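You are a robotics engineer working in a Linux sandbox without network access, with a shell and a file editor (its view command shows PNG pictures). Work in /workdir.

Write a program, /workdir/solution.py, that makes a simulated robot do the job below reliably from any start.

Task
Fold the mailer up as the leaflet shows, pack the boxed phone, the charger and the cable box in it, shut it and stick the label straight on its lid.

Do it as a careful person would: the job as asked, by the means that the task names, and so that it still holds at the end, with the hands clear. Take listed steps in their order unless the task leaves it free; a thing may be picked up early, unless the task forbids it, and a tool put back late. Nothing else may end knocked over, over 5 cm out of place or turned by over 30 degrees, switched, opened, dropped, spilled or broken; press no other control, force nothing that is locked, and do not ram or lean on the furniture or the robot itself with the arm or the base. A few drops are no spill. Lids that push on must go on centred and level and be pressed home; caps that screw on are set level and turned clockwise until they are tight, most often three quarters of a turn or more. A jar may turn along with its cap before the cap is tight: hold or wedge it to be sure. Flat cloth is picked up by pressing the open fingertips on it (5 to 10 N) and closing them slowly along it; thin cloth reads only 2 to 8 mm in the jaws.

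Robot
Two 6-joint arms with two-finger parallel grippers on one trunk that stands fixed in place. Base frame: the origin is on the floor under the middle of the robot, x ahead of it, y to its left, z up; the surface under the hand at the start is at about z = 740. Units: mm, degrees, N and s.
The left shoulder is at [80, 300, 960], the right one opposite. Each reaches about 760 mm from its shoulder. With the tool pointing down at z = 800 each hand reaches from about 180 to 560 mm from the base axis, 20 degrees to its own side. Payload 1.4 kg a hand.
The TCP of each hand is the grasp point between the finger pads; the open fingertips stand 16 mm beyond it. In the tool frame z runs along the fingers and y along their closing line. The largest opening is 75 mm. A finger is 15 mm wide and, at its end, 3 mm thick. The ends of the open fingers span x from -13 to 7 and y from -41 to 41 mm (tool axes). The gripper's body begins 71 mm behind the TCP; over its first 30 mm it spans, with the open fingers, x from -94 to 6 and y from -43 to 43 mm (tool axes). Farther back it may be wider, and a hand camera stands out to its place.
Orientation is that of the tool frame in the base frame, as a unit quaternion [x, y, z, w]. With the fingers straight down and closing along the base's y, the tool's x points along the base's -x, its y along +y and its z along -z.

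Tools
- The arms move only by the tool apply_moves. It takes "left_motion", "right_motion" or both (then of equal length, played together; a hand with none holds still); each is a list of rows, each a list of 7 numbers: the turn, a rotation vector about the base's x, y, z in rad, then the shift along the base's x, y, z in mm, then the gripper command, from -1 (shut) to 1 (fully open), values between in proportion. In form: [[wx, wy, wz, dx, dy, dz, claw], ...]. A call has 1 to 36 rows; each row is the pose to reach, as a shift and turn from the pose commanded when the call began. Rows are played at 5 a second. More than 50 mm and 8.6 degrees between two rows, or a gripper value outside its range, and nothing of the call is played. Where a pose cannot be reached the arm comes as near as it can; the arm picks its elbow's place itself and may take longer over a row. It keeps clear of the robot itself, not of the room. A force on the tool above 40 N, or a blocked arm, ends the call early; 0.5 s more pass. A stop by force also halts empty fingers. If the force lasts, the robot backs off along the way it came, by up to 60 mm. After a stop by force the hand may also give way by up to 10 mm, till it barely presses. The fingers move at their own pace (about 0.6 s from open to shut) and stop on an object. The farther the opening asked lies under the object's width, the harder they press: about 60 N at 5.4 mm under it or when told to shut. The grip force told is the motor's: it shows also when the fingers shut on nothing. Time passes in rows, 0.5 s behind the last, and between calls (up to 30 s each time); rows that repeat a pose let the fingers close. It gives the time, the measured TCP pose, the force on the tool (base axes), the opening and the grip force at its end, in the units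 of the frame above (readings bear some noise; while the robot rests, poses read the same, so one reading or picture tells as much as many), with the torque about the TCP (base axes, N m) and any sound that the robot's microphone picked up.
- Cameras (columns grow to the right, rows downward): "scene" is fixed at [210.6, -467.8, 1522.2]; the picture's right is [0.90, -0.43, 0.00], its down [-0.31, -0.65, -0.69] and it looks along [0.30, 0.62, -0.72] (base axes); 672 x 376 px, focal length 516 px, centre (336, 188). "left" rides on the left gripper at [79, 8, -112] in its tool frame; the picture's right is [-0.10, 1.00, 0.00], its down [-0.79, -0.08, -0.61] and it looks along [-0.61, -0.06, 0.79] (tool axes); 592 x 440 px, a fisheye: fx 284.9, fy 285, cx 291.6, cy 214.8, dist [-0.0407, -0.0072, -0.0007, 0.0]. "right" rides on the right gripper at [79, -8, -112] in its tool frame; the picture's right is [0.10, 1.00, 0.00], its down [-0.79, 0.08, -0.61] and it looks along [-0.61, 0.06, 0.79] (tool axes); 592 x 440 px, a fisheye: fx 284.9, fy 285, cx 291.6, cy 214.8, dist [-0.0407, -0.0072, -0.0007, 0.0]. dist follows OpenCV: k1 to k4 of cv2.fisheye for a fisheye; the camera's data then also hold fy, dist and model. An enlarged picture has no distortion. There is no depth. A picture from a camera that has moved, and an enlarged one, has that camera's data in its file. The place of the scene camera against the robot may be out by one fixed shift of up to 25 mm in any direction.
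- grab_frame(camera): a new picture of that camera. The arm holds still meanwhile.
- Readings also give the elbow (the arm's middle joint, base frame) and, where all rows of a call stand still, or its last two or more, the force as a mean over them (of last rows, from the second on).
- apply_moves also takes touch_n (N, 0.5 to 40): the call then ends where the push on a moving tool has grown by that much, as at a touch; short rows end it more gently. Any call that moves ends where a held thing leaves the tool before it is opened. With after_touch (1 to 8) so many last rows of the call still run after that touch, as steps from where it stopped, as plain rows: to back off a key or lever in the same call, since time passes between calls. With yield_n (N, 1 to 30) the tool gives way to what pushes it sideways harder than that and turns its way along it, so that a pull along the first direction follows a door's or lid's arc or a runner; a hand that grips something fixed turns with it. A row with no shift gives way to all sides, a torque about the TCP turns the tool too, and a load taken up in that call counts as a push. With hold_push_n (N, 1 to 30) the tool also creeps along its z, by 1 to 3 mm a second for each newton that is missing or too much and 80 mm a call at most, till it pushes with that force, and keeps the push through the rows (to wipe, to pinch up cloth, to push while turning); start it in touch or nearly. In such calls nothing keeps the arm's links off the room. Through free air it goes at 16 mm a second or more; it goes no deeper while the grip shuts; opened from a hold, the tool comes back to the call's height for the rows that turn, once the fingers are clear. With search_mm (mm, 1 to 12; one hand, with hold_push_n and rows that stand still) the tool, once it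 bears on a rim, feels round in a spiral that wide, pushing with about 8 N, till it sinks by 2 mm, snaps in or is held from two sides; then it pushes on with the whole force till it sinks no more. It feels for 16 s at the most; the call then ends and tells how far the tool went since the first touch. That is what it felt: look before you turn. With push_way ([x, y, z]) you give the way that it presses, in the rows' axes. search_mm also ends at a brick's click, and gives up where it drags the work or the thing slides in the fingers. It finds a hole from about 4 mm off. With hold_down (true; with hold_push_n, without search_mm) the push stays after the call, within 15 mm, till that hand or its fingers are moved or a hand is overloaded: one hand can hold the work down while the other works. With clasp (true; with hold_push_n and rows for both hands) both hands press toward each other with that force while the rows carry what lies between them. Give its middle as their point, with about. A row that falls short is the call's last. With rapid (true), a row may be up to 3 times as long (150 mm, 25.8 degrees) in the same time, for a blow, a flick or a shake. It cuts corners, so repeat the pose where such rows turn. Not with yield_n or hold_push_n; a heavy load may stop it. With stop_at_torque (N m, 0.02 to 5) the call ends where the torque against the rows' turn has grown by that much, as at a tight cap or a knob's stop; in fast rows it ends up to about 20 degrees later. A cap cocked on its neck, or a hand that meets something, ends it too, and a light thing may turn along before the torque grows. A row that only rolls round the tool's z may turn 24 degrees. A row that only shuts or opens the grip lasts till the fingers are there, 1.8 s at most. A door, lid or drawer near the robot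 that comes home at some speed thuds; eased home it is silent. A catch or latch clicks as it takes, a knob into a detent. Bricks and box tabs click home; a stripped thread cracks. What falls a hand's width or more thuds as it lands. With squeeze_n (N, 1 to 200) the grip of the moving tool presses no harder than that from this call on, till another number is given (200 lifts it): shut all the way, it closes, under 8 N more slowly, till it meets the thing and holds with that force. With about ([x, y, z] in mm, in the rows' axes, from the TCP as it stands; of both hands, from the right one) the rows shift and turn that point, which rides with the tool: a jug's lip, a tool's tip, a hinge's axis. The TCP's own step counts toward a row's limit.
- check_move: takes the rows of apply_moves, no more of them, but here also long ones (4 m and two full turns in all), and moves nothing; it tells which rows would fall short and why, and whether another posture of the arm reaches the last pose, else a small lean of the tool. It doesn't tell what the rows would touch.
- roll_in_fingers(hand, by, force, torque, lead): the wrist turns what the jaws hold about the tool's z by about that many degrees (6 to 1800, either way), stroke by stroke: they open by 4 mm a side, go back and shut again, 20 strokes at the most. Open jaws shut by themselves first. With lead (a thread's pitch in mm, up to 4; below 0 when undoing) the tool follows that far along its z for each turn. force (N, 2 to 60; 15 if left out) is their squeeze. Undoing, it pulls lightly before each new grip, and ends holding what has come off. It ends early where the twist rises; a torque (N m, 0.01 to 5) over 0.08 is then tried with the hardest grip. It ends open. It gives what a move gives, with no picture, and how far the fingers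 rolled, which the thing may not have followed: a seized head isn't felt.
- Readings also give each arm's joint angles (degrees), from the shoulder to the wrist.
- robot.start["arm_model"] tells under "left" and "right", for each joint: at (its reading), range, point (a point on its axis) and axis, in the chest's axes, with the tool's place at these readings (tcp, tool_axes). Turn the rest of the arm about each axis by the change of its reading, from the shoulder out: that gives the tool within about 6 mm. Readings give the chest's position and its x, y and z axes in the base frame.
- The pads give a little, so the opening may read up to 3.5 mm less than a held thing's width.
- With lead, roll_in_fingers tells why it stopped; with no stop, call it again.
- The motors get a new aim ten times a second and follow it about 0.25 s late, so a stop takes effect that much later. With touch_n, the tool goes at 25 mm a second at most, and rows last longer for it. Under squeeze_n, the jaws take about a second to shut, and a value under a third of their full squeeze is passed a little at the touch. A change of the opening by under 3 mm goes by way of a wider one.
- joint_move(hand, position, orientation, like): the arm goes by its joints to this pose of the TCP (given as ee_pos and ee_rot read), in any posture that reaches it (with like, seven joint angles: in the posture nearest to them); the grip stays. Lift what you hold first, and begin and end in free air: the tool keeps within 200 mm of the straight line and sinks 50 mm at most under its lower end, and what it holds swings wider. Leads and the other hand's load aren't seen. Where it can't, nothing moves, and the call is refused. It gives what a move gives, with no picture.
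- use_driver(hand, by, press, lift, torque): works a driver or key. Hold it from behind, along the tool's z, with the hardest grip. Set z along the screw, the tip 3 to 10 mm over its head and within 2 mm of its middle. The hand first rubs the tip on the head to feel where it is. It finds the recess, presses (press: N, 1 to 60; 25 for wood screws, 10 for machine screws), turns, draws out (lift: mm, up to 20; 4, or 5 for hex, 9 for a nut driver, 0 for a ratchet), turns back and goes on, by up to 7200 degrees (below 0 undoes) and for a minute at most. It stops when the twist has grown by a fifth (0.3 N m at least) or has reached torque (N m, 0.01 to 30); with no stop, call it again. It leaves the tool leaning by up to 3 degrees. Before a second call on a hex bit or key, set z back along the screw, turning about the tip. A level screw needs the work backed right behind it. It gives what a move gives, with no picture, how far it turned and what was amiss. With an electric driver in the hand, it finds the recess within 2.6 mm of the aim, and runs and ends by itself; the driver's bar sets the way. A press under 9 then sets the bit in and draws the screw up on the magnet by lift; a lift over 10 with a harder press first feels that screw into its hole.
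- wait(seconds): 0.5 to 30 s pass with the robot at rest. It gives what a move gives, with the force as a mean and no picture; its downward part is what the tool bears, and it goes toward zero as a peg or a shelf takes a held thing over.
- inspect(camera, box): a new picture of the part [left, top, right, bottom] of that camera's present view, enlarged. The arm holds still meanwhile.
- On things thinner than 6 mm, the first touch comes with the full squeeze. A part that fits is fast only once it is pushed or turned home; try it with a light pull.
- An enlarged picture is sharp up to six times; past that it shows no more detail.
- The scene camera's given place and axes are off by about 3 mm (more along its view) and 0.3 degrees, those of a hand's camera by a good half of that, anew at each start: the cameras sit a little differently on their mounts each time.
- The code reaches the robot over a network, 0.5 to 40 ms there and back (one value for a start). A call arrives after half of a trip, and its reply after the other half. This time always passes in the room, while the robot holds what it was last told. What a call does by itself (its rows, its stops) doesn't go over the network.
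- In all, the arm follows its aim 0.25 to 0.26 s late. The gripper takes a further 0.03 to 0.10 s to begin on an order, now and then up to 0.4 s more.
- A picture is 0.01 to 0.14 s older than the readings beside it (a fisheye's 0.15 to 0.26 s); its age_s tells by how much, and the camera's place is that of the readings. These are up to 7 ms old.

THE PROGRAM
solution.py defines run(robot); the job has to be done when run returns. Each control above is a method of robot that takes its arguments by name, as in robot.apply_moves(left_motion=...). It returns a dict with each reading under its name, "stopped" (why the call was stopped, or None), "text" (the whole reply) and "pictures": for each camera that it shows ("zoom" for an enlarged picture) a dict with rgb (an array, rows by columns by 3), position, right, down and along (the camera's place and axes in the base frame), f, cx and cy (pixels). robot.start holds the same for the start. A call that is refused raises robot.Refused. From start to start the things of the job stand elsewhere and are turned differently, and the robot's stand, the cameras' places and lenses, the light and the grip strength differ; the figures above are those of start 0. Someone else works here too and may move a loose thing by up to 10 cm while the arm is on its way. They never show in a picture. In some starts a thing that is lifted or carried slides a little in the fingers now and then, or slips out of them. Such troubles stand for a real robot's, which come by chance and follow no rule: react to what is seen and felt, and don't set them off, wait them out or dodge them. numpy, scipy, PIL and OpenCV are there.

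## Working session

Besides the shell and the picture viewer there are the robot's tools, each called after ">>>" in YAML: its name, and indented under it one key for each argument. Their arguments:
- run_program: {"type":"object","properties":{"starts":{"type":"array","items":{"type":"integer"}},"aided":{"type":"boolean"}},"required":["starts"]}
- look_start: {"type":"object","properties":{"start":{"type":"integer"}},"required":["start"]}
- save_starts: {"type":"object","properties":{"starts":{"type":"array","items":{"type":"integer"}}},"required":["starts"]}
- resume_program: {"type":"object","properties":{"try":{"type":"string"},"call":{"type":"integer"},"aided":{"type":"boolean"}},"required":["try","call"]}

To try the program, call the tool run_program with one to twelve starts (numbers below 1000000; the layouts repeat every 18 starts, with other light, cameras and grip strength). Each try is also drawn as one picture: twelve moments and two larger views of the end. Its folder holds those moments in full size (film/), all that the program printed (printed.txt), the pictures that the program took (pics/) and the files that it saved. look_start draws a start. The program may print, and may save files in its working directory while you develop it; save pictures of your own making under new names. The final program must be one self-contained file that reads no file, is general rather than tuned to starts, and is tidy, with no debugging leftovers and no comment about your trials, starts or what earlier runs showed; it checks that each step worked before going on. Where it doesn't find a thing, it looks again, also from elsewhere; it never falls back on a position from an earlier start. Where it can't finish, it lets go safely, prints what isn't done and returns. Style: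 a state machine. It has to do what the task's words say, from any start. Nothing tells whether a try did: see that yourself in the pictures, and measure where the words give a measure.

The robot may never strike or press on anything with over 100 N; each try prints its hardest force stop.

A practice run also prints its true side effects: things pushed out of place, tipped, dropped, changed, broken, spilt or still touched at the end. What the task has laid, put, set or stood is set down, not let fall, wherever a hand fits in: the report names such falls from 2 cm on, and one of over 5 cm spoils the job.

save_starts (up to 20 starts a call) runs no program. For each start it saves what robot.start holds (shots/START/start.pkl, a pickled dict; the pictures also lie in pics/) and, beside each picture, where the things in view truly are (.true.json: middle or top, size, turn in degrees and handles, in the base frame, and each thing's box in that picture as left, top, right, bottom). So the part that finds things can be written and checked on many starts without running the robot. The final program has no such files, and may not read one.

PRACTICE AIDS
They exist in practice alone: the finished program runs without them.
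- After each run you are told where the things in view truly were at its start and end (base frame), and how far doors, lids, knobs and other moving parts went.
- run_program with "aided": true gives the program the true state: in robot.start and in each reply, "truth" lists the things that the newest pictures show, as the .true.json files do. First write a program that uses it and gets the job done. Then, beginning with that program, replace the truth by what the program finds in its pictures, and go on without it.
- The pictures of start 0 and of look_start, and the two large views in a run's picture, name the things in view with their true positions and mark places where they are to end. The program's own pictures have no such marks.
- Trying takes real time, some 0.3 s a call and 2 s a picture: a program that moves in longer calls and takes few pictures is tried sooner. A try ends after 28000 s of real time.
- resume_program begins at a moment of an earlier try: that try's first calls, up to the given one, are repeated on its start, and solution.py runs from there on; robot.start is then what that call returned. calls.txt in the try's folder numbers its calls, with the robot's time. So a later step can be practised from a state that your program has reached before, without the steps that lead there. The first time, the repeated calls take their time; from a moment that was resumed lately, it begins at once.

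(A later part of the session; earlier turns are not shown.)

```bash
cd /workdir && cat src/b_arm.py src/c_room.py src/f_eyes.py src/z_job.py
```

```text
# ---------------------------------------------------------------- the arms

JOINTS = [0, 1, 3, 4, 5, 6]
FRICTION = vec(0.38, 1.1, 0.97, 0.86, 0.72, 0.72)   # degrees by which a joint trails its command
SAG = vec(0, -0.11, -0.12, -0.07, 0, 0)             # degrees of command that the arm's weight takes
LASH = vec(0.15, 0.07, 0.06, 0.27, 0.25, 0.33)      # degrees by which a link trails its motor
STIFFNESS = vec(80, 80, 80, 10, 10, 10)             # N m per radian
TIP = vec(1, 0, 16)                                 # middle of the shut fingers' end, tool frame


def about(axis, degrees):
    """Rotation matrices about one of the three axes."""
    angle = np.radians(degrees)
    i, j = (axis + 1) % 3, (axis + 2) % 3
    R = np.zeros(np.shape(angle) + (3, 3))
    R[..., axis, axis] = 1
    R[..., i, i] = R[..., j, j] = np.cos(angle)
    R[..., j, i] = np.sin(angle)
    R[..., i, j] = -R[..., j, i]
    return R


class Arm:
    """Kinematics of one arm, for one pose or arrays of them, with its readings and its commanded joint angles."""

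    def __init__(self, start, hand):
        model = start["arm_model"][hand]
        self.hand = hand
        self.load = None                                    # what the hand carries: its pose in the tool frame, its half size
        self.low, self.high = np.array(model["range"], float)[JOINTS].T
        D, points, directions = pose(start["chest position"]), [], []
        for j in JOINTS:
            points.append(apply(D, model["point"][j]))
            directions.append(D[:3, :3] @ unit(model["axis"][j]))
            D = twist(np.concatenate([-directions[-1] * model["at"][j], np.zeros(3)]), points[-1]) @ D
        tool = D @ pose(model["tcp"], Rotation.from_matrix(np.array(model["tool_axes"]).T).as_matrix())
        wrist = vec(points[5][0], points[0][1], points[5][2])
        self.foot, self.signs, self.upright = points[0], (np.sign(directions[0][2]), np.sign(directions[4][0])), tool[:3, :3].round()
        self.links = np.diff(points[:4] + [wrist], axis=0) * (1, 0, 1)
        self.wrist = (wrist - tool[:3, 3]) @ self.upright
        self.read(start)
        self.command = self.q.copy()
        self.way = np.zeros(6)
        self.grip = self.opening
        self.checks = 4                             # free moves that have confirmed the command since it was last in doubt

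    def read(self, reply):
        self.reading = pose(reply[self.hand + "_ee_pos"], Rotation.from_quat(reply[self.hand + "_ee_rot"]).as_matrix())
        self.q = np.array(reply[self.hand + "_joint angles"], float)[JOINTS]
        self.opening, self.squeeze = reply[self.hand + "_opening"], reply[self.hand + "_gripper_force"]
        self.force = vec(*reply.get(self.hand + "_mean force", reply[self.hand + "_ft_force"]))

    def chain(self, q):
        """The tool's pose, a point on each joint's axis, and the turn of the link behind each joint."""
        turns = [about(2, self.signs[0] * q[..., 0])]
        for j, (axis, sign) in enumerate(((1, 1), (1, 1), (1, 1), (0, self.signs[1]), (1, 1))):
            turns.append(turns[-1] @ about(axis, sign * q[..., j + 1]))
        points = [np.broadcast_to(self.foot, q.shape[:-1] + (3,))]
        for R, link in zip(turns, self.links):
            points.append(points[-1] + R @ link)
        T = np.zeros(q.shape[:-1] + (4, 4))
        T[..., :3, :3] = turns[-1] @ self.upright
        T[..., :3, 3] = points[-1] - T[..., :3, :3] @ self.wrist
        T[..., 3, 3] = 1
        return T, np.stack(points + points[-1:], -2), np.stack(turns, -3)

    def forward(self, q):
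        return self.chain(q)[0]

    def jacobian(self, q, at):
        """Turn (degrees) and shift of the point at (mm) for a degree of each joint."""
        _, points, turns = self.chain(q)
        directions = turns[np.arange(6), :, [2, 1, 1, 1, 0, 1]] * vec(self.signs[0], 1, 1, 1, self.signs[1], 1)[:, None]
        return np.vstack([directions.T, np.radians(cross(directions, at - points)).T])

    def solve(self, T):
        """Joint angles, elbow up, for the poses T. Beyond its reach the arm is stretched."""
        w = T[..., :3, 3] + T[..., :3, :3] @ self.wrist - self.foot
        swing = np.degrees(np.arctan2(w[..., 1], w[..., 0]))
        N = about(2, -swing) @ T[..., :3, :3] @ self.upright.T
        s = self.signs[1]
        pitch = np.arctan2(s * N[..., 0, 1], s * N[..., 2, 1])
        roll = np.degrees(np.arctan2(s * N[..., 1, 0], -s * N[..., 1, 2]))
        bend = np.degrees(np.arccos(np.clip(N[..., 1, 1], -1, 1)))
        (ahead, _, above), upper, fore, hand = self.links[0], *np.linalg.norm(self.links[1:], axis=1)
        r, h = np.hypot(w[..., 0], w[..., 1]) - ahead - hand * np.sin(pitch), w[..., 2] - above - hand * np.cos(pitch)
        elbow = np.arccos(np.clip((r * r + h * h - upper ** 2 - fore ** 2) / (2 * upper * fore), -1, 1))
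        shoulder = np.degrees(np.arctan2(r, h) - np.arctan2(fore * np.sin(elbow), upper + fore * np.cos(elbow)))
        elbow = np.degrees(elbow - np.arctan2(self.links[2, 0], self.links[2, 2]))
        return np.stack([self.signs[0] * swing, shoulder, elbow, wrap(np.degrees(pitch) - shoulder - elbow), bend, roll], -1)

    def margin(self, q):
        """Degrees left to the nearest joint limit; a stretched elbow and a locked wrist count as limits."""
        low, high = np.maximum(self.low, (-180, -180, 24, -180, 15, -180)), np.minimum(self.high, (180, 180, 180, 180, 165, 180))
        return np.minimum(q - low, high - q).min(-1)

# ---------------------------------------------------------------- keeping clear

DEPTHS = vec(0, 25, 56, 73, 87)                     # along a finger, from its end
HEELS = vec(-5, -28, -57, -94, -94)                 # tool x of its sloping edge there
THICKNESS = vec(1.8, 5.5, 18, 26, 26)
CORNERS = vec(*itertools.product((-1, 1), (-1, 0, 1), (-1, 1)))
CROSSBAR = pose((0, 0, 861)), vec(156, 460, 35)


def box_distance(P, centre, half):
    d = np.abs(P - centre) - half
    return np.sqrt((np.maximum(d, 0) ** 2).sum(-1)) + np.minimum(d.max(-1), 0)


def gripper_distance(P, opening):
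    """Distance of points, given in the tool frame, from the gripper; below 0 within it."""
    x, y, z = P[..., 0], np.abs(P[..., 1]), P[..., 2]
    depth, across = 16 - z, y - opening / 2
    sideways = np.maximum(x - 7, 0.72 * (np.interp(depth, DEPTHS, HEELS) - x))
    outward = np.maximum(-across, 0.95 * (across - np.interp(depth, DEPTHS, THICKNESS)))
    lengthwise = np.maximum(-depth, depth - 87)
    parts = [(sideways, outward, lengthwise), (np.abs(x + 43.5) - 50.5, y - 46, np.abs(z + 84) - 18),
             (np.hypot(x + 44, y) - 31, np.abs(z + 150) - 50, -99), (np.abs(x - 45) - 50, y - 20, np.abs(z + 112) - 16)]
    best = np.inf
    for a, b, c in parts:
        outside = np.sqrt(np.maximum(a, 0) ** 2 + np.maximum(b, 0) ** 2 + np.maximum(c, 0) ** 2)
        best = np.minimum(best, outside + np.minimum(np.maximum(np.maximum(a, b), c), 0))
    return best


def gripper_points():
    """Points on the gripper, fingertips first, and how far each moves along y for a millimetre of opening."""
    rows = []
    for depth in (0, 20, 38, 56, 73, 87):
        heel, thick = np.interp(depth, DEPTHS, HEELS), np.interp(depth, DEPTHS, THICKNESS)
        rows += [(x, s * thick, 16 - depth, s / 2) for s in (1, -1) for x in np.linspace(heel, 7, 2 + depth // 30)]
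    rows += [(x, y, z, 0) for x in (-94, -44, 7) for y in (-46, 0, 46) for z in (-66, -101)]
    rows += [(x, y, z, 0) for x in (35, 65, 95) for y in (-20, 20) for z in (-96, -128)]
    rows = np.array(rows, float)
    return rows[:, :3], np.outer(rows[:, 3], (0, 1, 0))


GRIPPER_AT, GRIPPER_OPENS = gripper_points()
TIPS = 4
# Balls round the arm: the joint that each rides behind, its place from that joint with the arm upright, its radius.
BALLS = [(1, 0, 0, 90, 45), (1, 0, 0, 180, 42), (2, 0, 0, 0, 52), (2, -60, 0, 55, 50), (2, -60, 0, 120, 36),
         (2, -60, 0, 180, 36), (3, 0, 0, 0, 44), (3, -35, 0, 35, 38), (3, 0, 0, 74, 42), (3, -45, 0, 74, 36),
         (3, -75, 0, 74, 36)]
BALL_JOINT, BALL_AT, BALL_SIZE = np.array(BALLS)[:, 0], np.array(BALLS, float)[:, 1:4], vec(*np.array(BALLS)[:, 4], 36)


def card_points(step=8.0):
    """Points all over each panel, in the middle of the card."""
    points = {}
    for name, panel in PANELS.items():
        poly = panel["poly"]
        grid = np.mgrid[poly[:, 0].min():poly[:, 0].max():step, poly[:, 1].min():poly[:, 1].max():step].reshape(2, -1).T
        rim = [np.linspace(a, b, int(np.linalg.norm(b - a) / 6) + 1, endpoint=False) for a, b in zip(poly, np.roll(poly, -1, 0))]
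        P = np.concatenate([grid[inside(poly, grid)], *rim])
        points[name] = np.column_stack([P, np.zeros(len(P))])
    return points


CARD_POINTS = card_points()


def card_cloud(frames, skip=()):
    return np.concatenate([apply(frames[name], CARD_POINTS[name]) for name in NAMES if name not in skip] or [np.zeros((1, 3))])


class Posture:
    """An arm and its gripper at a series of true joint angles."""

    def __init__(self, arm, q, opening):
        self.arm, self.q = arm, np.atleast_2d(q)
        self.opening = np.broadcast_to(np.asarray(opening, float), len(self.q))[:, None]
        self.T, joints, turns = arm.chain(self.q)
        self.points = self.outward(GRIPPER_AT + GRIPPER_OPENS * self.opening[..., None])
        if arm.load:
            self.points = np.concatenate([self.points, self.outward(apply(arm.load[0], CORNERS * arm.load[1])[None])], 1)
        balls = joints[:, BALL_JOINT] + np.einsum("nkij,kj->nki", turns[:, BALL_JOINT], BALL_AT)
        self.balls = np.concatenate([balls, self.outward(vec(-44, 0, -130)[None, None])], 1)

    def outward(self, P):
        return P @ self.T[:, :3, :3].transpose(0, 2, 1) + self.T[:, None, :3, 3]

    def distance(self, P, pick=slice(None)):
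        """From the gripper, at each pose, to each of the points."""
        P = (P - self.T[pick, None, :3, 3]) @ self.T[pick, :3, :3]
        gaps = gripper_distance(P, self.opening[pick])
        if self.arm.load:
            T, half = self.arm.load
            return np.minimum(gaps, box_distance((P - T[:3, 3]) @ T[:3, :3], 0, half))
        return gaps

    def from_box(self, T, half):
        def distance(P):
            return box_distance((P - T[:3, 3]) @ T[:3, :3], 0, half)
        return np.minimum(distance(self.points).min(1), (distance(self.balls) - BALL_SIZE).min(1))

    def from_table(self, z, tips=False):
        return np.minimum(self.points[:, 0 if tips else TIPS:, 2].min(1), (self.balls[..., 2] - BALL_SIZE).min(1)) - z

    def from_cloud(self, P, pick=slice(None)):
        balls = np.linalg.norm(self.balls[pick, 6:, None] - P[::7], axis=-1).min(2) - BALL_SIZE[6:]
        return np.minimum(self.distance(P, pick).min(1), balls.min(1)) - HALF_CARD

    def from_arm(self, other):
        gaps = (np.linalg.norm(self.balls[:, :, None] - other.balls[:, None], axis=-1) - BALL_SIZE - BALL_SIZE[:, None]).min((1, 2))
        for a, b in ((self, other), (other, self)):
            gaps = np.minimum(gaps, np.minimum(a.distance(b.points).min(1), (a.distance(b.balls) - BALL_SIZE).min(1)))
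        return gaps


def shortfall(value, least, good):
    """Cost of a margin: nothing from good on, growing below that, prohibitive under least."""
    value = np.min(value)
    return 4 * (max(good - value, 0) / (good - least)) ** 2 + (PROHIBITIVE + least - value if value < least else 0)


PROHIBITIVE = 100.0


def search(cost, bounds, rng, count, rival=np.inf):
    """Random search within bounds, narrowed round the best finds unless these are far worse than a rival's cost.
    cost(x) gives a cost and a result; the best such pair is returned."""
    low, high = np.array(bounds, float).T
    found = []
    for spread, keep in ((None, 0), (0.18, 6), (0.09, 4), (0.04, 2)):
        if spread is None:
            tried = rng.uniform(low, high, (count, len(low)))
        elif found[0][0] > rival + 2 * PROHIBITIVE:
            break
        else:
            seeds = np.array([x for _, _, x in found[:keep]])
            tried = seeds[rng.integers(keep, size=count // 2)] + rng.normal(size=(count // 2, len(low))) * spread * (high - low)
        found += [(*cost(x), x) for x in np.clip(tried, low, high)]
        found.sort(key=lambda item: item[0])
    return found[0][:2]


def find_path(start, goal, free, low, high, rng):
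    """Joint angles to pass through from start to goal, by two growing trees. free(a, b) tests a straight piece."""
    if free(start, goal):
        return [goal]
    trees = [[(start, None)], [(goal, None)]]
    for attempt in range(600):
        grown, other = trees[attempt % 2], trees[1 - attempt % 2]
        aim = np.clip(start + (goal - start) * rng.uniform() + rng.normal(size=6) * vec(20, 20, 20, 25, 25, 35), low, high)
        near = min(grown, key=lambda node: np.linalg.norm(node[0] - aim))
        aim = near[0] + (aim - near[0]) * min(1, rng.uniform(10, 40) / np.linalg.norm(aim - near[0]))
        if not free(near[0], aim):
            continue
        grown.append((aim, near))
        link = min(other, key=lambda node: np.linalg.norm(node[0] - aim))
        if free(aim, link[0]):
            halves = []
            for node in (grown[-1], link):
                halves.append([])
                while node:
                    halves[-1].append(node[0])
                    node = node[1]
            first, second = halves[::-1] if attempt % 2 else halves
            path, k = first[::-1] + second, 0
            while k < len(path) - 2:
                if free(path[k], path[k + 2]):
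                    del path[k + 1]
                else:
                    k += 1
            return path[1:]
    return None

# ---------------------------------------------------------------- finding things

LENS = vec(79, 0, -112)                             # a hand's camera in its tool frame
CLEAR_SIGHT = unit(vec(-0.33, 0, 1))                # the way it looks past the fingers


def looking(eye, target, up):
    """Tool pose from which the camera at eye sees a target past the fingers, with the picture's top toward up."""
    sight = unit(target - eye)
    return tip_at(eye, axes(sight, cross(sight, up)) @ axes(CLEAR_SIGHT, (0, 1, 0)).T, LENS)


class Job:
    def __init__(self, robot):
        self.rig = Rig(robot)
        self.world = self.rig.world
        self.folder = Folder(self.rig)
        self.packer = Packer(self.rig)
        self.closer = Closer(self.rig)
        self.labeller = Labeller(self.rig)
```

```bash
cd /workdir && cat src/e_rig.py
```

```text
# ---------------------------------------------------------------- moving and looking

class Trouble(Exception):
    """A step did not go as planned."""


class Stop:
    """A pose on a hand's way, with the opening of its fingers and the force and torque (N mm) at their tip.
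    shape gives the hinge angles that will have changed by then, touch the panels and things that it may touch."""

    def __init__(self, T, grip=0.0, press=(0, 0, 0), shape=None, touch=(), torque=(0, 0, 0)):
        self.T, self.grip, self.shape, self.touch = T, grip, shape or {}, touch
        self.press, self.torque = vec(*press), vec(*torque)

    @property
    def load(self):
        """What the press and the torque do, in N m, over a radian of turn and a degree's worth of shift."""
        return np.concatenate([self.torque, np.degrees(self.press)]) / 1000


def tip_at(p, R, tip=TIP):
    """Tool pose with orientation R that puts the tool point tip at p."""
    return pose(p - R @ tip, R)


class Rig:
    """Moves the hands to true poses, making up for the joints' offsets and friction, and takes the pictures."""

    def __init__(self, robot):
        self.robot = robot
        self.arms = {hand: Arm(robot.start, hand) for hand in HANDS}
        self.world = World(self.arms)
        self.goal = {hand: None for hand in HANDS}
        self.heard = ""
        self.busy = set()                                   # hands that hold or press something
        self.boxes = {"crossbar": CROSSBAR}                 # what stands about: its pose and half size
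        self.rng = np.random.default_rng(0)

    def here(self, hand):
        return self.goal[hand] or Stop(self.world.tool(hand), self.arms[hand].grip)

    def posture(self, hand, stops=None):
        stops = stops or [Stop(self.world.tool(hand), self.arms[hand].opening)]
        return Posture(self.arms[hand], self.arms[hand].solve(np.array([s.T for s in stops])), [s.grip for s in stops])

    def commanded(self, hand, stops):
        """The postures that the robot is told to take for these stops. It keeps these clear of itself, not the true ones."""
        return Posture(self.arms[hand], np.array([self.aim(hand, stop)[1] for stop in stops]), [stop.grip for stop in stops])

    def aim(self, hand, stop):
        """True joint angles at a stop, and their command: less the offsets, plus what the weight and the press take."""
        arm = self.arms[hand]
        q = arm.solve(stop.T)
        torque = stop.load @ arm.jacobian(q, apply(stop.T, TIP)) if stop.load.any() else 0
        return q, q - self.world.offset(hand) + SAG + np.degrees(torque / STIFFNESS)

    def rate(self, hand, stops, clouds):
        """Cost of a way for a hand, by its margins to the joints' limits and to all but the other arm; its posture.
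        clouds keeps the mailer's shapes from one call to the next."""
        posture = self.posture(hand, stops)
        cost = shortfall(self.arms[hand].margin(posture.q - self.world.offset(hand)), 3, 15)
        cost += PROHIBITIVE * (np.abs(np.diff(posture.q, axis=0)) > 100).any()
        if cost >= PROHIBITIVE:
            return cost + 3 * PROHIBITIVE, posture
        cost += shortfall(posture.from_table(self.world.table), 4, 10)
        for name, box in self.boxes.items():
            clear = [name not in stop.touch for stop in stops]
            if any(clear):
                cost += shortfall(posture.from_box(*box)[clear], 6, 25)
        if cost >= PROHIBITIVE:
            return cost + PROHIBITIVE, posture
        gaps = []
        for k, stop in enumerate(stops):
            key = tuple(sorted(stop.shape.items())), tuple(stop.touch)
            if key not in clouds:
                clouds[key] = card_cloud(self.world.frames(**stop.shape), stop.touch)
            gaps.append(posture.from_cloud(clouds[key], slice(k, k + 1)))
        return cost + shortfall(gaps, -3, 10), posture

    def make_room(self, hand, stops):
        """Take the other hand aside if it is in the way of these stops, unless it is at work."""
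        other = OTHER[hand]
        if other not in self.busy and self.posture(hand, stops).from_arm(self.posture(other)).min() < 25:
            self.park(other)

    def park(self, hand):
        self.fly(hand, Stop(pose((320, 290 * SIDE[hand], 930), DOWN), self.arms[hand].grip))

    def travel(self, hand, stops):
        """Take a hand to the first of its stops, with room for all of them."""
        self.make_room(hand, stops)
        self.fly(hand, stops[0])

    def fly(self, hand, stop, speed=260.0):
        """Take a hand through free air to a stop, round whatever is in the way."""
        arm, other = self.arms[hand], self.posture(OTHER[hand])
        told = Posture(self.arms[OTHER[hand]], self.arms[OTHER[hand]].command, other.opening[0])
        cloud, offset = card_cloud(self.world.frames()), self.world.offset(hand)
        start, goal, opening = arm.solve(self.here(hand).T), arm.solve(stop.T), max(stop.grip, arm.grip)
        if np.abs(goal - start).max() < 0.2 and stop.grip == arm.grip:
            return

        def room(q):
            posture = Posture(arm, q, opening)
            gaps = [posture.from_box(*box) for box in self.boxes.values()]
            gaps += [posture.from_arm(other), Posture(arm, q - offset, opening).from_arm(told) - 20]
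            return np.array([*gaps, posture.from_table(self.world.table, True), posture.from_cloud(cloud)]), posture
        at_ends, ends = room(np.array([start, goal]))

        def between(a, b, step):
            P = Posture(arm, np.array([a, (a + b) / 2, b]), opening).points
            length = np.linalg.norm(np.diff(P, axis=0), axis=-1).sum(0).max()
            return np.linspace(a, b, int(max(length / step, np.abs(b - a).max() / 7)) + 2)[1:]

        def free(a, b):
            q = between(a, b, 14)
            for part in (q[1::4], np.delete(q, np.s_[1::4], 0)):
                if len(part):
                    gaps, posture = room(part)
                    away = np.linalg.norm(posture.T[:, None, :3, 3] - ends.T[:, :3, 3], axis=-1)
                    if (gaps < np.minimum((at_ends[:, None] - 2 + 0.15 * away).min(-1), 22)).any():
                        return False
            return True
        low, high = np.maximum(arm.low, (-90, -60, 30, -90, 20, -120)) + offset + 4, np.minimum(arm.high, 160) + offset - 4
        path = find_path(start, goal, free, low, high, self.rng)
        if path is None:
            raise Trouble(f"there is no free way for the {hand} hand")
        q = np.concatenate([between(a, b, speed / 5) for a, b in zip([start] + path, path)])
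        self.follow({hand: [Stop(T, stop.grip) for T in arm.forward(q)]})
        if arm.checks < 4:
            arm.checks += 1
            arm.command = arm.command + (arm.q + SAG + FRICTION * arm.way - arm.command) / arm.checks

    def densify(self, hand, stops, speed):
        """The stops joined by straight lines of the fingertip, in steps of one row."""
        rows, last = [], self.here(hand)
        for stop in stops:
            A, B = last.T @ pose(TIP), stop.T @ pose(TIP)
            distance, angle = gap(A, B)
            needs = distance * 5 / speed, angle / 7, abs(stop.grip - last.grip) / 20, np.linalg.norm(stop.press - last.press) / 2.6
            count = max(1, int(np.ceil(max(needs) - 0.05)))
            for f in np.arange(1, count + 1) / count:
                rows.append(Stop(blend(A, B, f) @ pose(-TIP), last.grip + (stop.grip - last.grip) * f,
                                 last.press + (stop.press - last.press) * f, torque=last.torque + (stop.torque - last.torque) * f))
            last = stop
        return rows

    def commands(self, hand, rows):
        """Joint commands for the rows: ahead of the wanted angles by the friction, and by what the press takes."""
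        arm, offset = self.arms[hand], self.world.offset(hand)
        way, q, out = arm.way.copy(), self.world.true_joints(hand, arm.q, arm.way), []
        if self.goal[hand] is not None and self.goal[hand].load.any():
            q = arm.solve(self.goal[hand].T)
        turned_at = q.copy()
        for row in rows:
            q, command = self.aim(hand, row)
            if arm.margin(q - offset) < -2:
                raise Trouble(f"the {hand} arm cannot reach {row.T[:3, 3].round()}")
            moving = np.abs(q - turned_at) > 0.12
            way = np.where(moving, np.sign(q - turned_at), way)
            turned_at = np.where(moving, q, turned_at)
            out.append((np.clip(command + (FRICTION + LASH) * way, arm.low + 0.3, arm.high - 0.3), row.grip, way))
        return out

    def move(self, speed=150.0, hold=1, **stops):
        """Take each hand named through its stops, at speed mm a second."""
        self.follow({hand: self.densify(hand, way, speed) for hand, way in stops.items()}, hold)

    def go(self, hand, stops, speed=100.0, hold=1, **options):
        self.follow({hand: self.densify(hand, stops, speed)}, hold, **options)

    def follow(self, rows, hold=1, **options):
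        plans = {hand: self.commands(hand, rows[hand]) for hand in rows}
        for hand in rows:
            self.goal[hand] = rows[hand][-1]
        self.play(plans, hold, **options)

    def give(self, hand):
        """How far the joints give, in degrees, under a newton at the fingertip; how far the tip goes for a degree."""
        arm = self.arms[hand]
        J = arm.jacobian(arm.q, apply(arm.reading, TIP))[3:]
        return np.degrees(np.degrees(J.T) / 1000 / STIFFNESS[:, None]), J

    def felt(self, hand):
        """The force with which the fingertip presses, from how far the joints trail their command."""
        arm, doubt = self.arms[hand], vec(0.15, 0.35, 0.35, 0.25, 0.2, 0.2)
        trail = arm.command - arm.q - SAG - FRICTION * arm.way
        return np.linalg.lstsq(self.give(hand)[0] / doubt[:, None], trail / doubt, rcond=None)[0]

    def force_for(self, hand, shift):
        """The force that moves the fingertip so far."""
        give, J = self.give(hand)
        return np.linalg.solve(J @ give + 0.3 * np.eye(3), shift)

    def settle(self, hand, tolerance=1.2, tries=4):
        """Creep, joint by joint, until the fingertip is where the last move aimed it. Returns how far off it stays."""
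        arm, goal = self.arms[hand], self.goal[hand].T
        for attempt in range(tries + 1):
            now = self.world.tool(hand)
            error = np.concatenate([turn_of(goal[:3, :3] @ now[:3, :3].T), apply(goal, TIP) - apply(now, TIP)])
            if np.linalg.norm(error[3:]) < tolerance or attempt == tries:
                return np.linalg.norm(error[3:])
            weights = vec(0.5, 0.5, 0.5, 1, 1, 1)
            J = arm.jacobian(arm.q, apply(now, TIP)) * weights[:, None]
            best = None
            for flips in itertools.product((1, -1), repeat=6):
                way = np.where(arm.way == 0, 1, arm.way) * flips
                step, miss = nnls(np.vstack([J * way, 0.3 * np.eye(6)]), np.concatenate([error * weights, np.zeros(6)]))
                cost = miss + 0.5 * FRICTION @ (np.array(flips) < 0)
                if best is None or cost < best[0]:
                    best = cost, step * way
            step = np.where(np.abs(best[1]) > 0.02, best[1], 0)
            way = np.where(step == 0, arm.way, np.sign(step))
            command = np.where(way == arm.way, arm.command, arm.q + SAG + FRICTION * way) + step
            self.play({hand: [(command, arm.grip, way)]}, 1)

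    def play(self, plans, hold=1, **options):
        """Send joint commands (angles, opening, way of each joint) as rows of poses, split where a row is too long."""
        length = max(map(len, plans.values())) + hold
        plans = {hand: plan + plan[-1:] * (length - len(plan)) for hand, plan in plans.items()}
        last = {hand: self.arms[hand].command for hand in plans}
        rows = []
        for k in range(length):
            count = 1
            for hand, plan in plans.items():
                distance, angle = gap(self.arms[hand].forward(last[hand]), self.arms[hand].forward(plan[k][0]))
                count = max(count, int(max(distance / 47, angle / 8.1)) + 1)
            for f in np.arange(1, count + 1) / count:
                rows.append({hand: (last[hand] + (plan[k][0] - last[hand]) * f, *plan[k][1:]) for hand, plan in plans.items()})
            last = {hand: plan[k][0] for hand, plan in plans.items()}
        for first in range(0, len(rows), 36):
            self.send(rows[first:first + 36], options)

    def send(self, rows, options):
        motions = {}
        for hand in rows[0]:
            arm = self.arms[hand]
            start = arm.forward(arm.command)
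            motions[hand + "_motion"] = []
            for row in rows:
                T = arm.forward(row[hand][0])
                step = [*np.radians(turn_of(T[:3, :3] @ start[:3, :3].T)), *(T[:3, 3] - start[:3, 3])]
                motions[hand + "_motion"].append([float(x) for x in (*step, np.clip(row[hand][1] / 37.5 - 1, -1, 1))])
        reply = self.robot.apply_moves(**motions, **options)
        self.take(reply)
        missed, goals = [float(mm) for mm in re.findall(r"short by ([\d.]+) mm", reply["text"])], dict(self.goal)
        short = max(missed, default=0) > 15
        for hand, (command, grip, way) in rows[-1].items():
            arm = self.arms[hand]
            arm.command, arm.grip, arm.way, arm.checks = command, grip, way, 0 if missed else arm.checks
            if short:
                arm.command, self.goal[hand] = arm.q + SAG + FRICTION * way, None
        if reply["stopped"]:                        # which makes both arms forget their commands
            self.take(self.robot.wait(seconds=0.5))
            kept = {hand: [(arm.command, arm.grip, arm.way)] for hand, arm in self.arms.items() if hand in self.busy}
            for hand, arm in self.arms.items():
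                arm.command, arm.checks, self.goal[hand] = arm.q.copy(), 0, None
            if "left the tool" in reply["stopped"] and not any(self.arms[hand].load for hand in rows[0]):
                left = rows[min(int(re.search(r"row (\d+)", reply["stopped"])[1]), len(rows)) - 1:]
                self.goal = {hand: goals[hand] if hand in kept or hand in rows[0] else None for hand in HANDS}
                return self.play(kept | {hand: [row[hand] for row in left] for hand in rows[0]}, 0, **options)
        if reply["stopped"] or short:
            raise Trouble(f"the move was stopped: {reply['stopped'] or 'out of reach'}")

    def take(self, reply):
        for hand, arm in self.arms.items():
            before = arm.q
            arm.read(reply)
            if np.abs(arm.q - before).max() > 0.25:
                self.world.drift(hand, np.linalg.norm(arm.q - before))
        self.heard += " ".join(line for line in reply["text"].splitlines() if "sound" in line or "heard" in line)

    def view(self, camera, pic=None):
        """A picture of a camera, with the places of both grippers and arms as that camera's own data have them."""
        pic = pic or self.robot.grab_frame(camera=camera)["pictures"][camera]
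        world = self.world
        if camera == "scene":
            D = inverse(twist(world.x[World.SCENE], pic["position"]))
        else:
            D = self.arms[camera].reading @ inverse(world.tool(camera))
        hands = [(D @ world.tool(hand), self.arms[hand].opening) for hand in HANDS]
        balls = [(apply(D, centre), radius) for hand in HANDS if hand != camera
                 for centre, radius in zip(self.posture(hand).balls[0], BALL_SIZE)]
        if camera == "scene":
            return View(camera, pic, hands, balls)
        arm = self.arms[camera]
        view = View(camera, pic, hands, balls, arm.q.copy(), arm.way.copy())
        if arm.opening < 0.4 and camera not in self.busy and len(world.tip_marks[camera]) < 9:
            world.tip_marks[camera] += [mark for mark in [view.tip_mark(arm.reading)] if mark is not None]
        return view

    def close_up(self, centre, radius):
        """An enlarged picture of the scene camera round a point."""
        pic = self.robot.start["pictures"]["scene"]
        height, width = pic["rgb"].shape[:2]
        half = min(pic["f"] * radius / np.linalg.norm(centre - pic["position"]), height / 2) * vec(width / height, 1)
        middle = np.clip(project(centre, pic)[0], half, vec(width, height) - half)
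        reply = self.robot.inspect(camera="scene", box=[int(x) for x in (*(middle - half), *(middle + half))])
        return self.view("scene", reply["pictures"]["zoom"])
```

```bash
cd /workdir && cat dbg.py fake.py dry.py tl.py
```

```text
from core import *
import core, pickle, json, os, glob, time
np.set_printoptions(precision=1,suppress=True,linewidth=170)
TN={'front wall':'front','back wall':'back','lid':'lid','tuck flap':'flap'}
for n,e in (('right','R'),('left','L')):
    TN.update({f'{n} front ear':'front ear'+e,f'{n} back ear':'back ear'+e,f'{n} lid wing':'wing'+e,f'{n} outer wall':'outer'+e,f'{n} wall top':'top'+e,f'{n} inner wall':'inner'+e})
def draw(pic,frames,scale=1):
    im=cv2.resize(pic['rgb'][...,::-1],None,fx=scale,fy=scale,interpolation=cv2.INTER_CUBIC)
    _,Q,X,kind=visible_edges(frames,pic['position'])
    for p,k in zip(project(Q,pic),kind):
        if np.abs(p).max()<2000: cv2.circle(im,(int((p[0]+.5)*scale*4-2),int((p[1]+.5)*scale*4-2)),3,[(0,0,255),(0,255,0),(255,0,0)][k],-1,cv2.LINE_AA,2)
    return im
class Spy:
    """wraps robot: keeps the newest truth, counts calls"""
    def __init__(s,robot,n=0,start=None):
        s.r=robot; s.start=start or robot.start; s.Refused=robot.Refused; s.truth={}; s.fresh={}; s.n=n; s.note(robot.start); s.last=robot.start
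    def note(s,r):
        t=r.get('truth')
        if t is None: return
        if isinstance(t,dict): t=t['things']
        s.fresh={x['name']:x for x in t}; s.truth.update(s.fresh)
    def __getattr__(s,k):
        f=getattr(s.r,k)
        def g(**kw):
            r=f(**kw); s.n+=1; s.note(r)
            if 'clock' in r: s.last=r
            if r.get('stopped'): print('STOPPED',s.n,r['stopped'])
            ex=[l for l in r['text'].splitlines() if not l.startswith(('left_','right_','left joints','right joints','chest','clock','taken','stops so far','stopped in')) and 'times; it has' not in l]
            if ex and k in('apply_moves','wait'): print('TEXT',s.n,ex)
            return r
        return g
    def angles(s,fresh=True): return {TN[n[7:]]:round(t['now']) for n,t in (s.fresh if fresh else s.truth).items() if n[7:] in TN}
    def mailer(s):
        m=s.truth['mailer']; return [int(x) for x in (*m['centre'],m['yaw'],m['tilt'])]
def tip(rig,h): return apply(inverse(rig.world.mailer),apply(rig.world.tool(h),TIP))
def lean(az,tilt,roll=0): return yaw_turn(az)@turn([0,-tilt,0])@yaw_turn(roll)@DOWN
def short(A): return ' '.join(f"{k.replace('front ear','fe').replace('back ear','be')}={v:.0f}" for k,v in A.items() if abs(v)>1.5)
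SKIP=('shapes','send','line','log','robot','rig','world','arms','eyes','folder','packer','closer','labeller')
def parts(job): return {'job':job,'rig':job.rig,'world':job.rig.world,**job.rig.arms,**{k:v for k,v in vars(job).items() if k in('eyes','folder','packer','closer','labeller')}}
def checkpoint(job,tag=''):
    r=job.rig.robot; os.makedirs('/workdir/ck',exist_ok=True)
    rep=job.rig.robot.wait(seconds=0.5); job.rig.take(rep)
    def ok(v):
        try: pickle.dumps(v); return True
        except Exception: return False
    st={n:{k:v for k,v in vars(o).items() if k not in SKIP and ok(v)} for n,o in parts(job).items()}
    key=np.array([rep['clock'],*rep['left_ee_pos'],*rep['right_ee_pos']])
    start={k:v for k,v in r.start.items() if k!='pictures'}; start['pictures']={c:{**p,'rgb':p['rgb'] if c=='scene' else None} for c,p in r.start['pictures'].items()}
    pickle.dump((st,r.n,r.truth,start),open('/workdir/ck/'+'_'.join(f'{x:.2f}' for x in key)+'.pkl','wb')); print(f'== CK {tag} call {r.n} t={rep["clock"]:.0f} cpu={time.process_time():.0f}')
def restore(robot,path=None):
    s=robot.start
    if path is None:
        if s['clock']<0.01: return Job(Spy(robot)),False
        key=np.array([s['clock'],*s['left_ee_pos'],*s['right_ee_pos']])
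        fs=glob.glob('/workdir/ck/*.pkl'); d=[np.abs(np.array([float(x) for x in os.path.basename(f)[:-4].split('_')])-key).sum() for f in fs]
        path=fs[int(np.argmin(d))]
        if min(d)>2: print('restore mismatch',min(d))
    st,n,truth,start=pickle.load(open(path,'rb'))
    spy=Spy(robot,n,start); spy.truth={**truth,**spy.truth}; job=Job(spy)
    for name,o in parts(job).items(): vars(o).update(st.get(name,{}))
    return job,True
def truth_boxes(rig,T=None):
    T=T or rig.robot.truth
    for n,k in (('boxed phone','phone'),('charger','charger'),('cable box','cable box')):
        t=T[n]; rig.boxes[k]=pose(t['centre'],yaw_turn(t['yaw'])),vec(*t['size'])/2
    t=T['label']; L=pose([*t['centre'][:2],740+40],yaw_turn(t['yaw']))
    rig.boxes['feeder']=L@pose((0,41,-2.5)),vec(60,59,37.5); rig.boxes['label']=L@pose((0,0,35)),vec(30,42,1)
    far=card_cloud(panel_frames(rig.world.mailer,{}))[:,0].max()
    rig.boxes['leaflet']=pose(vec(far+25,0,740),turn([0,-50,0]))@pose((200,0,-10)),vec(200,300,10)
def calibrate(job):
    rig=job.rig; robot=rig.robot; w=rig.world
    m=robot.truth['mailer']; w.x[30:33]=[m['yaw'],*m['centre'][:2]]
    vs=[rig.view(c,robot.start['pictures'][c]) for c in ('left','right','scene')]
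    for v in vs: w.aim(v,8 if v.camera!='scene' else 2)
    v=vs[2]; w.x[27:30]=cross(np.radians(v.rest[:3]),w.mailer[:3,3]-v.raw['position']); v.rest[:]=0
    f,s=w.fit(vs,(12,8,5,3,2,2))
    c=apply(w.mailer,(0,30,0))*[1,1,0]+[10,0,0]
    for tilt,roll,p in ((25,50,(0,120,860)),(20,-40,(-40,110,850)),(30,0,(20,90,840))):
        rig.move(200,**{h:[Stop(pose(c+vec(*p)*[1,SIDE[h],1],lean(-35*SIDE[h],tilt,roll*SIDE[h])),0)] for h in HANDS})
        vs=[rig.view(c) for c in HANDS]
        for v in vs: w.aim(v,3)
        f,s=w.fit(vs)
    print('cal',f.sum(),s.sum(),w.x[30:34],robot.mailer())
    truth_boxes(rig)
NV=[0]
def report(job,tag,views=None,sync=False):
    """take pictures, print truth against the estimate; sync: adopt the truth"""
    rig=job.rig; r=rig.robot; w=rig.world; A={}; vs=[]
    for c in views or ('scene',):
        vs.append(rig.close_up(apply(w.mailer,(0,30,50)),150) if c=='scene' else rig.view(c)); A.update(r.angles())
    print(f'{tag} #{r.n} true: {short(A)} {r.mailer()} L{tip(rig,"left")} R{tip(rig,"right")}')
    for v in vs: v.maps=v.colour=None
    NV[0]+=1; pickle.dump((w.x.copy(),w.P.copy(),vs,r.angles(False),A,r.mailer(),r.start['arm_model']),open(f'look_{r.n:03d}.pkl','wb'))
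    if sync:
        for k,v in A.items(): w.expect(k,v,1)
        m=r.mailer()
        if abs(m[0]-w.x[31])>5 or abs(m[1]-w.x[32])>5 or abs(wrap(m[3]-w.x[30]))>2: print('  mailer moved',w.x[30:33])
    return A
Stop.torque=np.zeros(3)
def logged(job):
    """one line per move into log.txt"""
    rig=job.rig; r=rig.robot; w=rig.world; out=open('log.txt','w',buffering=1)
    def line(hands):
        M=inverse(w.mailer); fr=sys._getframe(2); names=[]
        while fr and fr.f_code.co_name!='run':
            if fr.f_code.co_name not in('send','play','follow','go','move','take'): names.append(fr.f_code.co_name)
            fr=fr.f_back
        s=f'{r.n} t{r.last.get("clock",0):.0f} {"<".join(names[:2])}'
        for h in HANDS:
            a=rig.arms[h]; g=rig.goal[h]
            if h in hands or (g is not None and g.load.any()):
                t=tip(rig,h); e=t-apply(M,apply(g.T,TIP)) if g is not None else vec(0,0,0)
                s+=f' {h[0].upper()}{t} e{e} felt{(M[:3,:3]@rig.felt(h)).round().astype(int)} F{np.linalg.norm(a.force):.0f}'
                if a.opening>0.3: s+=f' o{a.opening:.1f}/{r.last.get(h+"_gripper_force",0):.0f}'
        out.write(' '.join((s+f' | {short(r.angles())} m{r.mailer()[:2]}{r.mailer()[3:]}').split()).replace('[ ','[')+'\n')
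    real=rig.send
    def send(rows,options):
        try: real(rows,options)
        finally: line(rows[0])
    rig.send=send; rig.log=lambda *a:out.write(' '.join(map(str,a))+'\n'); rig.line=lambda:line(())
import sys
_restore=restore
def restore(robot,path=None):
    job,resumed=_restore(robot,path); logged(job); return job,resumed
def snap(w,v,tag):
    if v is not None: cv2.imwrite(f'fit_{tag}.png',draw(w.pic(v),w.frames(),2))
def desc(w,way):
    M=inverse(w.mailer); out=[]
    for T in way.posture.T[[1,-1]]:
        L=M@T; b=-L[:3,2]; out.append(f'tip{apply(L,TIP).round()} az{heading(b):.0f} tilt{np.degrees(np.arccos(b[2])):.0f} x{L[:3,0]}')
    return ' '.join((f'{way.hand} {way.cost:.1f} '+' -> '.join(out)).split())
def refit(job,hand,loose=(2,6)):
    w=job.world; v=job.rig.view(hand); m=job.rig.robot.mailer()
    if 'mailer' in job.rig.robot.fresh and not getattr(job,'dry',0) and np.hypot(m[0]-w.x[31],m[1]-w.x[32])>12: print('  SYNC mailer',m,w.x[30:33]); w.x[30:33]=m[3],m[0],m[1]
    w.loosen(*loose); w.fit([v]); snap(w,v,job.rig.robot.n)
    if v is not None: job.rig.log('fit',w.x[30:34],short(w.angles),'| true',short(job.rig.robot.angles()))
def do_push(job,name,plans,sec,keep=False,hands=HANDS):
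    f=job.folder; rig=job.rig; w=job.world
    c,work,hold=min((f.two_handed(*f.push_plan(name,*p),hands) for p in plans),key=lambda r:r[0])
    if c>=100:
        for p in plans:
            for h in hands: why(job,f.best_way(*f.push_plan(name,*p),[h]))
        raise Trouble('no way')
    print(name,round(c,1),desc(w,work),'\n  hold',desc(w,hold).split('->')[1])
    f.hold(hold); rig.travel(work.hand,work.stops); refit(job,work.hand,(1,3)); f.push(work,name,sec)
    if not keep: f.release()
    return work
def why(job,way):
    rig=job.rig; w=job.world; P=way.posture; a=rig.arms[way.hand]; q=P.q-w.offset(way.hand)
    print('   ',desc(w,way)); print('    margin',a.margin(q).round(),'worst q',q[np.argmin(a.margin(q))].round(),'table',P.from_table(w.table).min().round(),{n:int(P.from_box(*b).min()) for n,b in rig.boxes.items() if P.from_box(*b).min()<25})
    out=[]
    for k,s in enumerate(way.stops):
        g={n:P.from_cloud(apply(w.frames(**s.shape)[n],CARD_POINTS[n]),slice(k,k+1))[0] for n in NAMES if n not in s.touch}; n=min(g,key=g.get); out.append(f'{n}:{g[n]:.0f}')
    print('    card',*out)

def do_roll(job,e):
    f=job.folder; rig=job.rig; w=job.world; h={'L':'left','R':'right'}[e]
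    work=f.best_way(*f.roll_plan(e),[h]); hold=f.best_way(*f.pinch_plan(e),[OTHER[h]],lambda way:f.crowding(work,way),30)
    print('roll',e,desc(w,work),'\n  hold',desc(w,hold).split('->')[0],f.crowding(work,hold))
    if work.cost+hold.cost>100: why(job,work); why(job,hold); raise Trouble('no way')
    rig.travel(hold.hand,hold.stops); refit(job,hold.hand,(1,3)); f.pinch(hold)
    rig.travel(h,work.stops); refit(job,h,(1,3)); f.roll(work,e); f.release()

def do_side(job,e,steps='fbnr',to=None):
    f=job.folder; rig=job.rig; w=job.world; h={'L':'left','R':'right'}[e]; s=SIGN[e]
    if to:
        keep=w.x[30:33].copy(); w.x[30:33]=to; roll=f.best_way(*f.roll_plan(e),[h]); hold=f.best_way(*f.pinch_plan(e),[OTHER[h]],lambda way:f.crowding(roll,way),30); print(f.crowding(roll,hold)); w.x[30:33]=keep
        rig.travel(hold.hand,hold.build()); refit(job,hold.hand,(1,3)); f.pinch(hold); f.slide(*to)
    if f.holding: hold=Way(f.holding,None,[rig.here(f.holding)],rig.posture(f.holding,[rig.here(f.holding)]*2),0); roll=f.best_way(*f.roll_plan(e),[h],lambda way:f.crowding(way,hold))
    else: roll=f.best_way(*f.roll_plan(e),[h]); hold=f.best_way(*f.pinch_plan(e),[OTHER[h]],lambda way:f.crowding(roll,way),30)
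    print('roll',e,desc(w,roll),'\n  hold',desc(w,hold).split('->')[0],f.crowding(roll,hold))
    if roll.cost+hold.cost>100: why(job,roll); why(job,hold); raise Trouble('no way')
    if not f.holding: rig.travel(hold.hand,hold.stops); refit(job,hold.hand,(1,3)); f.pinch(hold)
    def push(name,plans,sec):
        way=min((f.best_way(*f.push_plan(name,*p),[h],lambda way:f.crowding(way,hold),150) for p in plans),key=lambda way:way.cost)
        print(name,desc(w,way),f.crowding(way,hold))
        if way.cost>100: why(job,way); raise Trouble('no way')
        rig.travel(h,way.stops); refit(job,h,(1,3)); f.push(way,name,sec); report(job,name,(h,),sync=True)
    n='back ear'+e
    if 'b' in steps: push(n,[(n,((146.3*s,72),(146.3*s,90)),146,16,None,None,8)],6)
    n='front ear'+e
    if 'f' in steps: push(n,[(n,((146.3*s,-72),(146.3*s,-95)),146,16),(n,((128*s,-108),(138*s,-108)),146,22)],6)
    if 'n' in steps: push('back',[('back',((93*s,90),(93*s,108)),93,14)],1)
    if 'f' in steps: checkpoint(job,'ears')
    if 'r' in steps:
        rig.travel(h,roll.stops); refit(job,h,(1,3)); f.roll(roll,e); f.release()
def do_wings(job):
    c=job.closer; rig=job.rig; w=job.world
    for e,h,bend in (('L','left',None),('R','right',106)):
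        n='wing'+e; work=c.best_way(*c.wing_plan(e),[h],None,100); hold=c.best_way(*c.clamp_plan(bend),[OTHER[h]],lambda way:c.crowding(work,way.part(0,3)),40)
        print(n,desc(w,work),'\n  hold',desc(w,hold),c.crowding(work,hold.part(0,3)))
        if work.cost+hold.cost>100: why(job,work); why(job,hold); raise Trouble('no way')
        rig.travel(hold.hand,hold.stops[:3]); refit(job,hold.hand,(1,3)); c.pinch(hold)
        rig.travel(h,work.build()); refit(job,h,(1,3)); c.push(work,n,6); report(job,n,(h,),sync=True)
        if bend: c.bend(hold,2)
        else: c.release()
    report(job,'flap',sync=True)
def do_tuck(job,hands=HANDS):
    c=job.closer; rig=job.rig; w=job.world
    cost,work,hold=c.two_handed(*c.tuck_plan(),hands,(4,None),c.backstop_way)
    print('tuck',cost,desc(w,work),[round(s.grip) for s in work.stops],'\n  hold',desc(w,hold))
    if cost>100: why(job,work); why(job,hold); raise Trouble('no way')
    rig.travel(work.hand,work.stops); refit(job,work.hand,(1,3)); c.draw_lid(work); c.back_up(hold); report(job,'drawn',(work.hand,)); c.tuck(work); c.release(); report(job,'tucked',(work.hand,'scene'),sync=True)
from dbg import *
import tl
class Fake:
    class Refused(Exception): pass
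    def __init__(s,n): s.start=tl.start(n)
def fake_job(n,M=None):
    job=Job(Spy(Fake(n))); rig=job.rig; T=tl.truth(n); m=T['mailer']; rig.world.x[30:33]=[m['yaw'],*m['centre'][:2]]
    truth_boxes(rig,T)
    if M is not None: rig.world.x[30:33]=M
    def send(rows,options):
        rig.rows=getattr(rig,'rows',0)+len(rows)+2.5
        for h,(c,g,way) in rows[-1].items():
            a=rig.arms[h]; a.command,a.grip,a.way,a.opening=c,g,way,g; a.q=c-SAG-FRICTION*way; a.reading=a.forward(a.q)
    rig.send=send
    return job
def desc(w,way):
    M=inverse(w.mailer); out=[]
    for T in way.posture.T[[1,-1]]:
        L=M@T; b=-L[:3,2]; out.append(f'tip{apply(L,TIP)} az{heading(b):.0f} tilt{np.degrees(np.arccos(b[2])):.0f} x{L[:3,0]}')
    return f'{way.hand} {way.cost:.1f} '+' -> '.join(out)
"""dry run of solution.py from a checkpoint, kinematics only:  python dry.py RUN CALL"""
import sys,re,collections
from fake import *
import dbg
run,call=sys.argv[1],int(sys.argv[2])
t=float([l for l in open(f'runs/{run}/calls.txt') if l.split()[0]==str(call)][0].split()[1])
mt=1e12
fs=[f for f in glob.glob('ck/*.pkl') if abs(float(os.path.basename(f).split('_')[0])-t)<0.06 and os.path.getmtime(f)<mt+5]
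path=max(fs,key=os.path.getmtime)
class R:
    Refused=Exception; start={'clock':1}
    def __getattr__(s,k): return lambda **kw: {'text':'','stopped':None}
real=dbg.restore
def restore(robot):
    job,_=real(R(),path); rig=job.rig; job.dry=1
    def send(rows,options):
        for h,(c,g,way) in rows[-1].items():
            a=rig.arms[h]; a.command,a.grip,a.way,a.opening,a.squeeze=c,g,way,g,10
            a.q=(a.solve(rig.goal[h].T)-rig.world.offset(h)+LASH*way) if rig.goal[h] else c-SAG-FRICTION*way; a.reading=a.forward(a.q)
        P=[Posture(a,np.array([r[h][0] if h in r else a.command for r in rows]),0) for h,a in rig.arms.items()]; g=P[0].from_arm(P[1]).min()
        if g<12: print('   dry: arms',round(g),[f.name for f in __import__('traceback').extract_stack()[-7:-2]])
    rig.send=send; rig.take=lambda r:None; rig.view=lambda *a,**k:None; rig.close_up=rig.view; rig.settle=lambda *a,**k:0; rig.felt=lambda h:rig.goal[h].press
    rig.world.fit=lambda *a,**k:(np.ones(len(NAMES))*20,np.ones(len(NAMES))*20)
    rig.robot.fresh=collections.defaultdict(lambda:{'now':0},rig.robot.truth); rig.robot.note=lambda r:None
    return job,True
dbg.restore=restore; dbg.checkpoint=lambda *a:None; dbg.report=lambda job,tag,*a,**k:(print(tag),collections.defaultdict(lambda:20))[1]
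import runpy; runpy.run_path('solution.py')['run'](None); print('dry ok',time.process_time())
import json,cv2,numpy as np,pickle
def load(f):
    f=f[:-4] if f.endswith('.png') else f
    j={k:(np.array(x) if isinstance(x,list) else x) for k,x in json.load(open(f+'.json')).items()}; j['rgb']=cv2.imread(f+'.png')[...,::-1].copy(); return j
def truth(s):
    T={}
    for c in ('scene','left','right'):
        for t in json.load(open(f'/workdir/shots/{s}/pics/000_{c}.true.json'))['things']: T[t['name']]=t
    return T
def start(s): return pickle.load(open(f'/workdir/shots/{s}/start.pkl','rb'))
```

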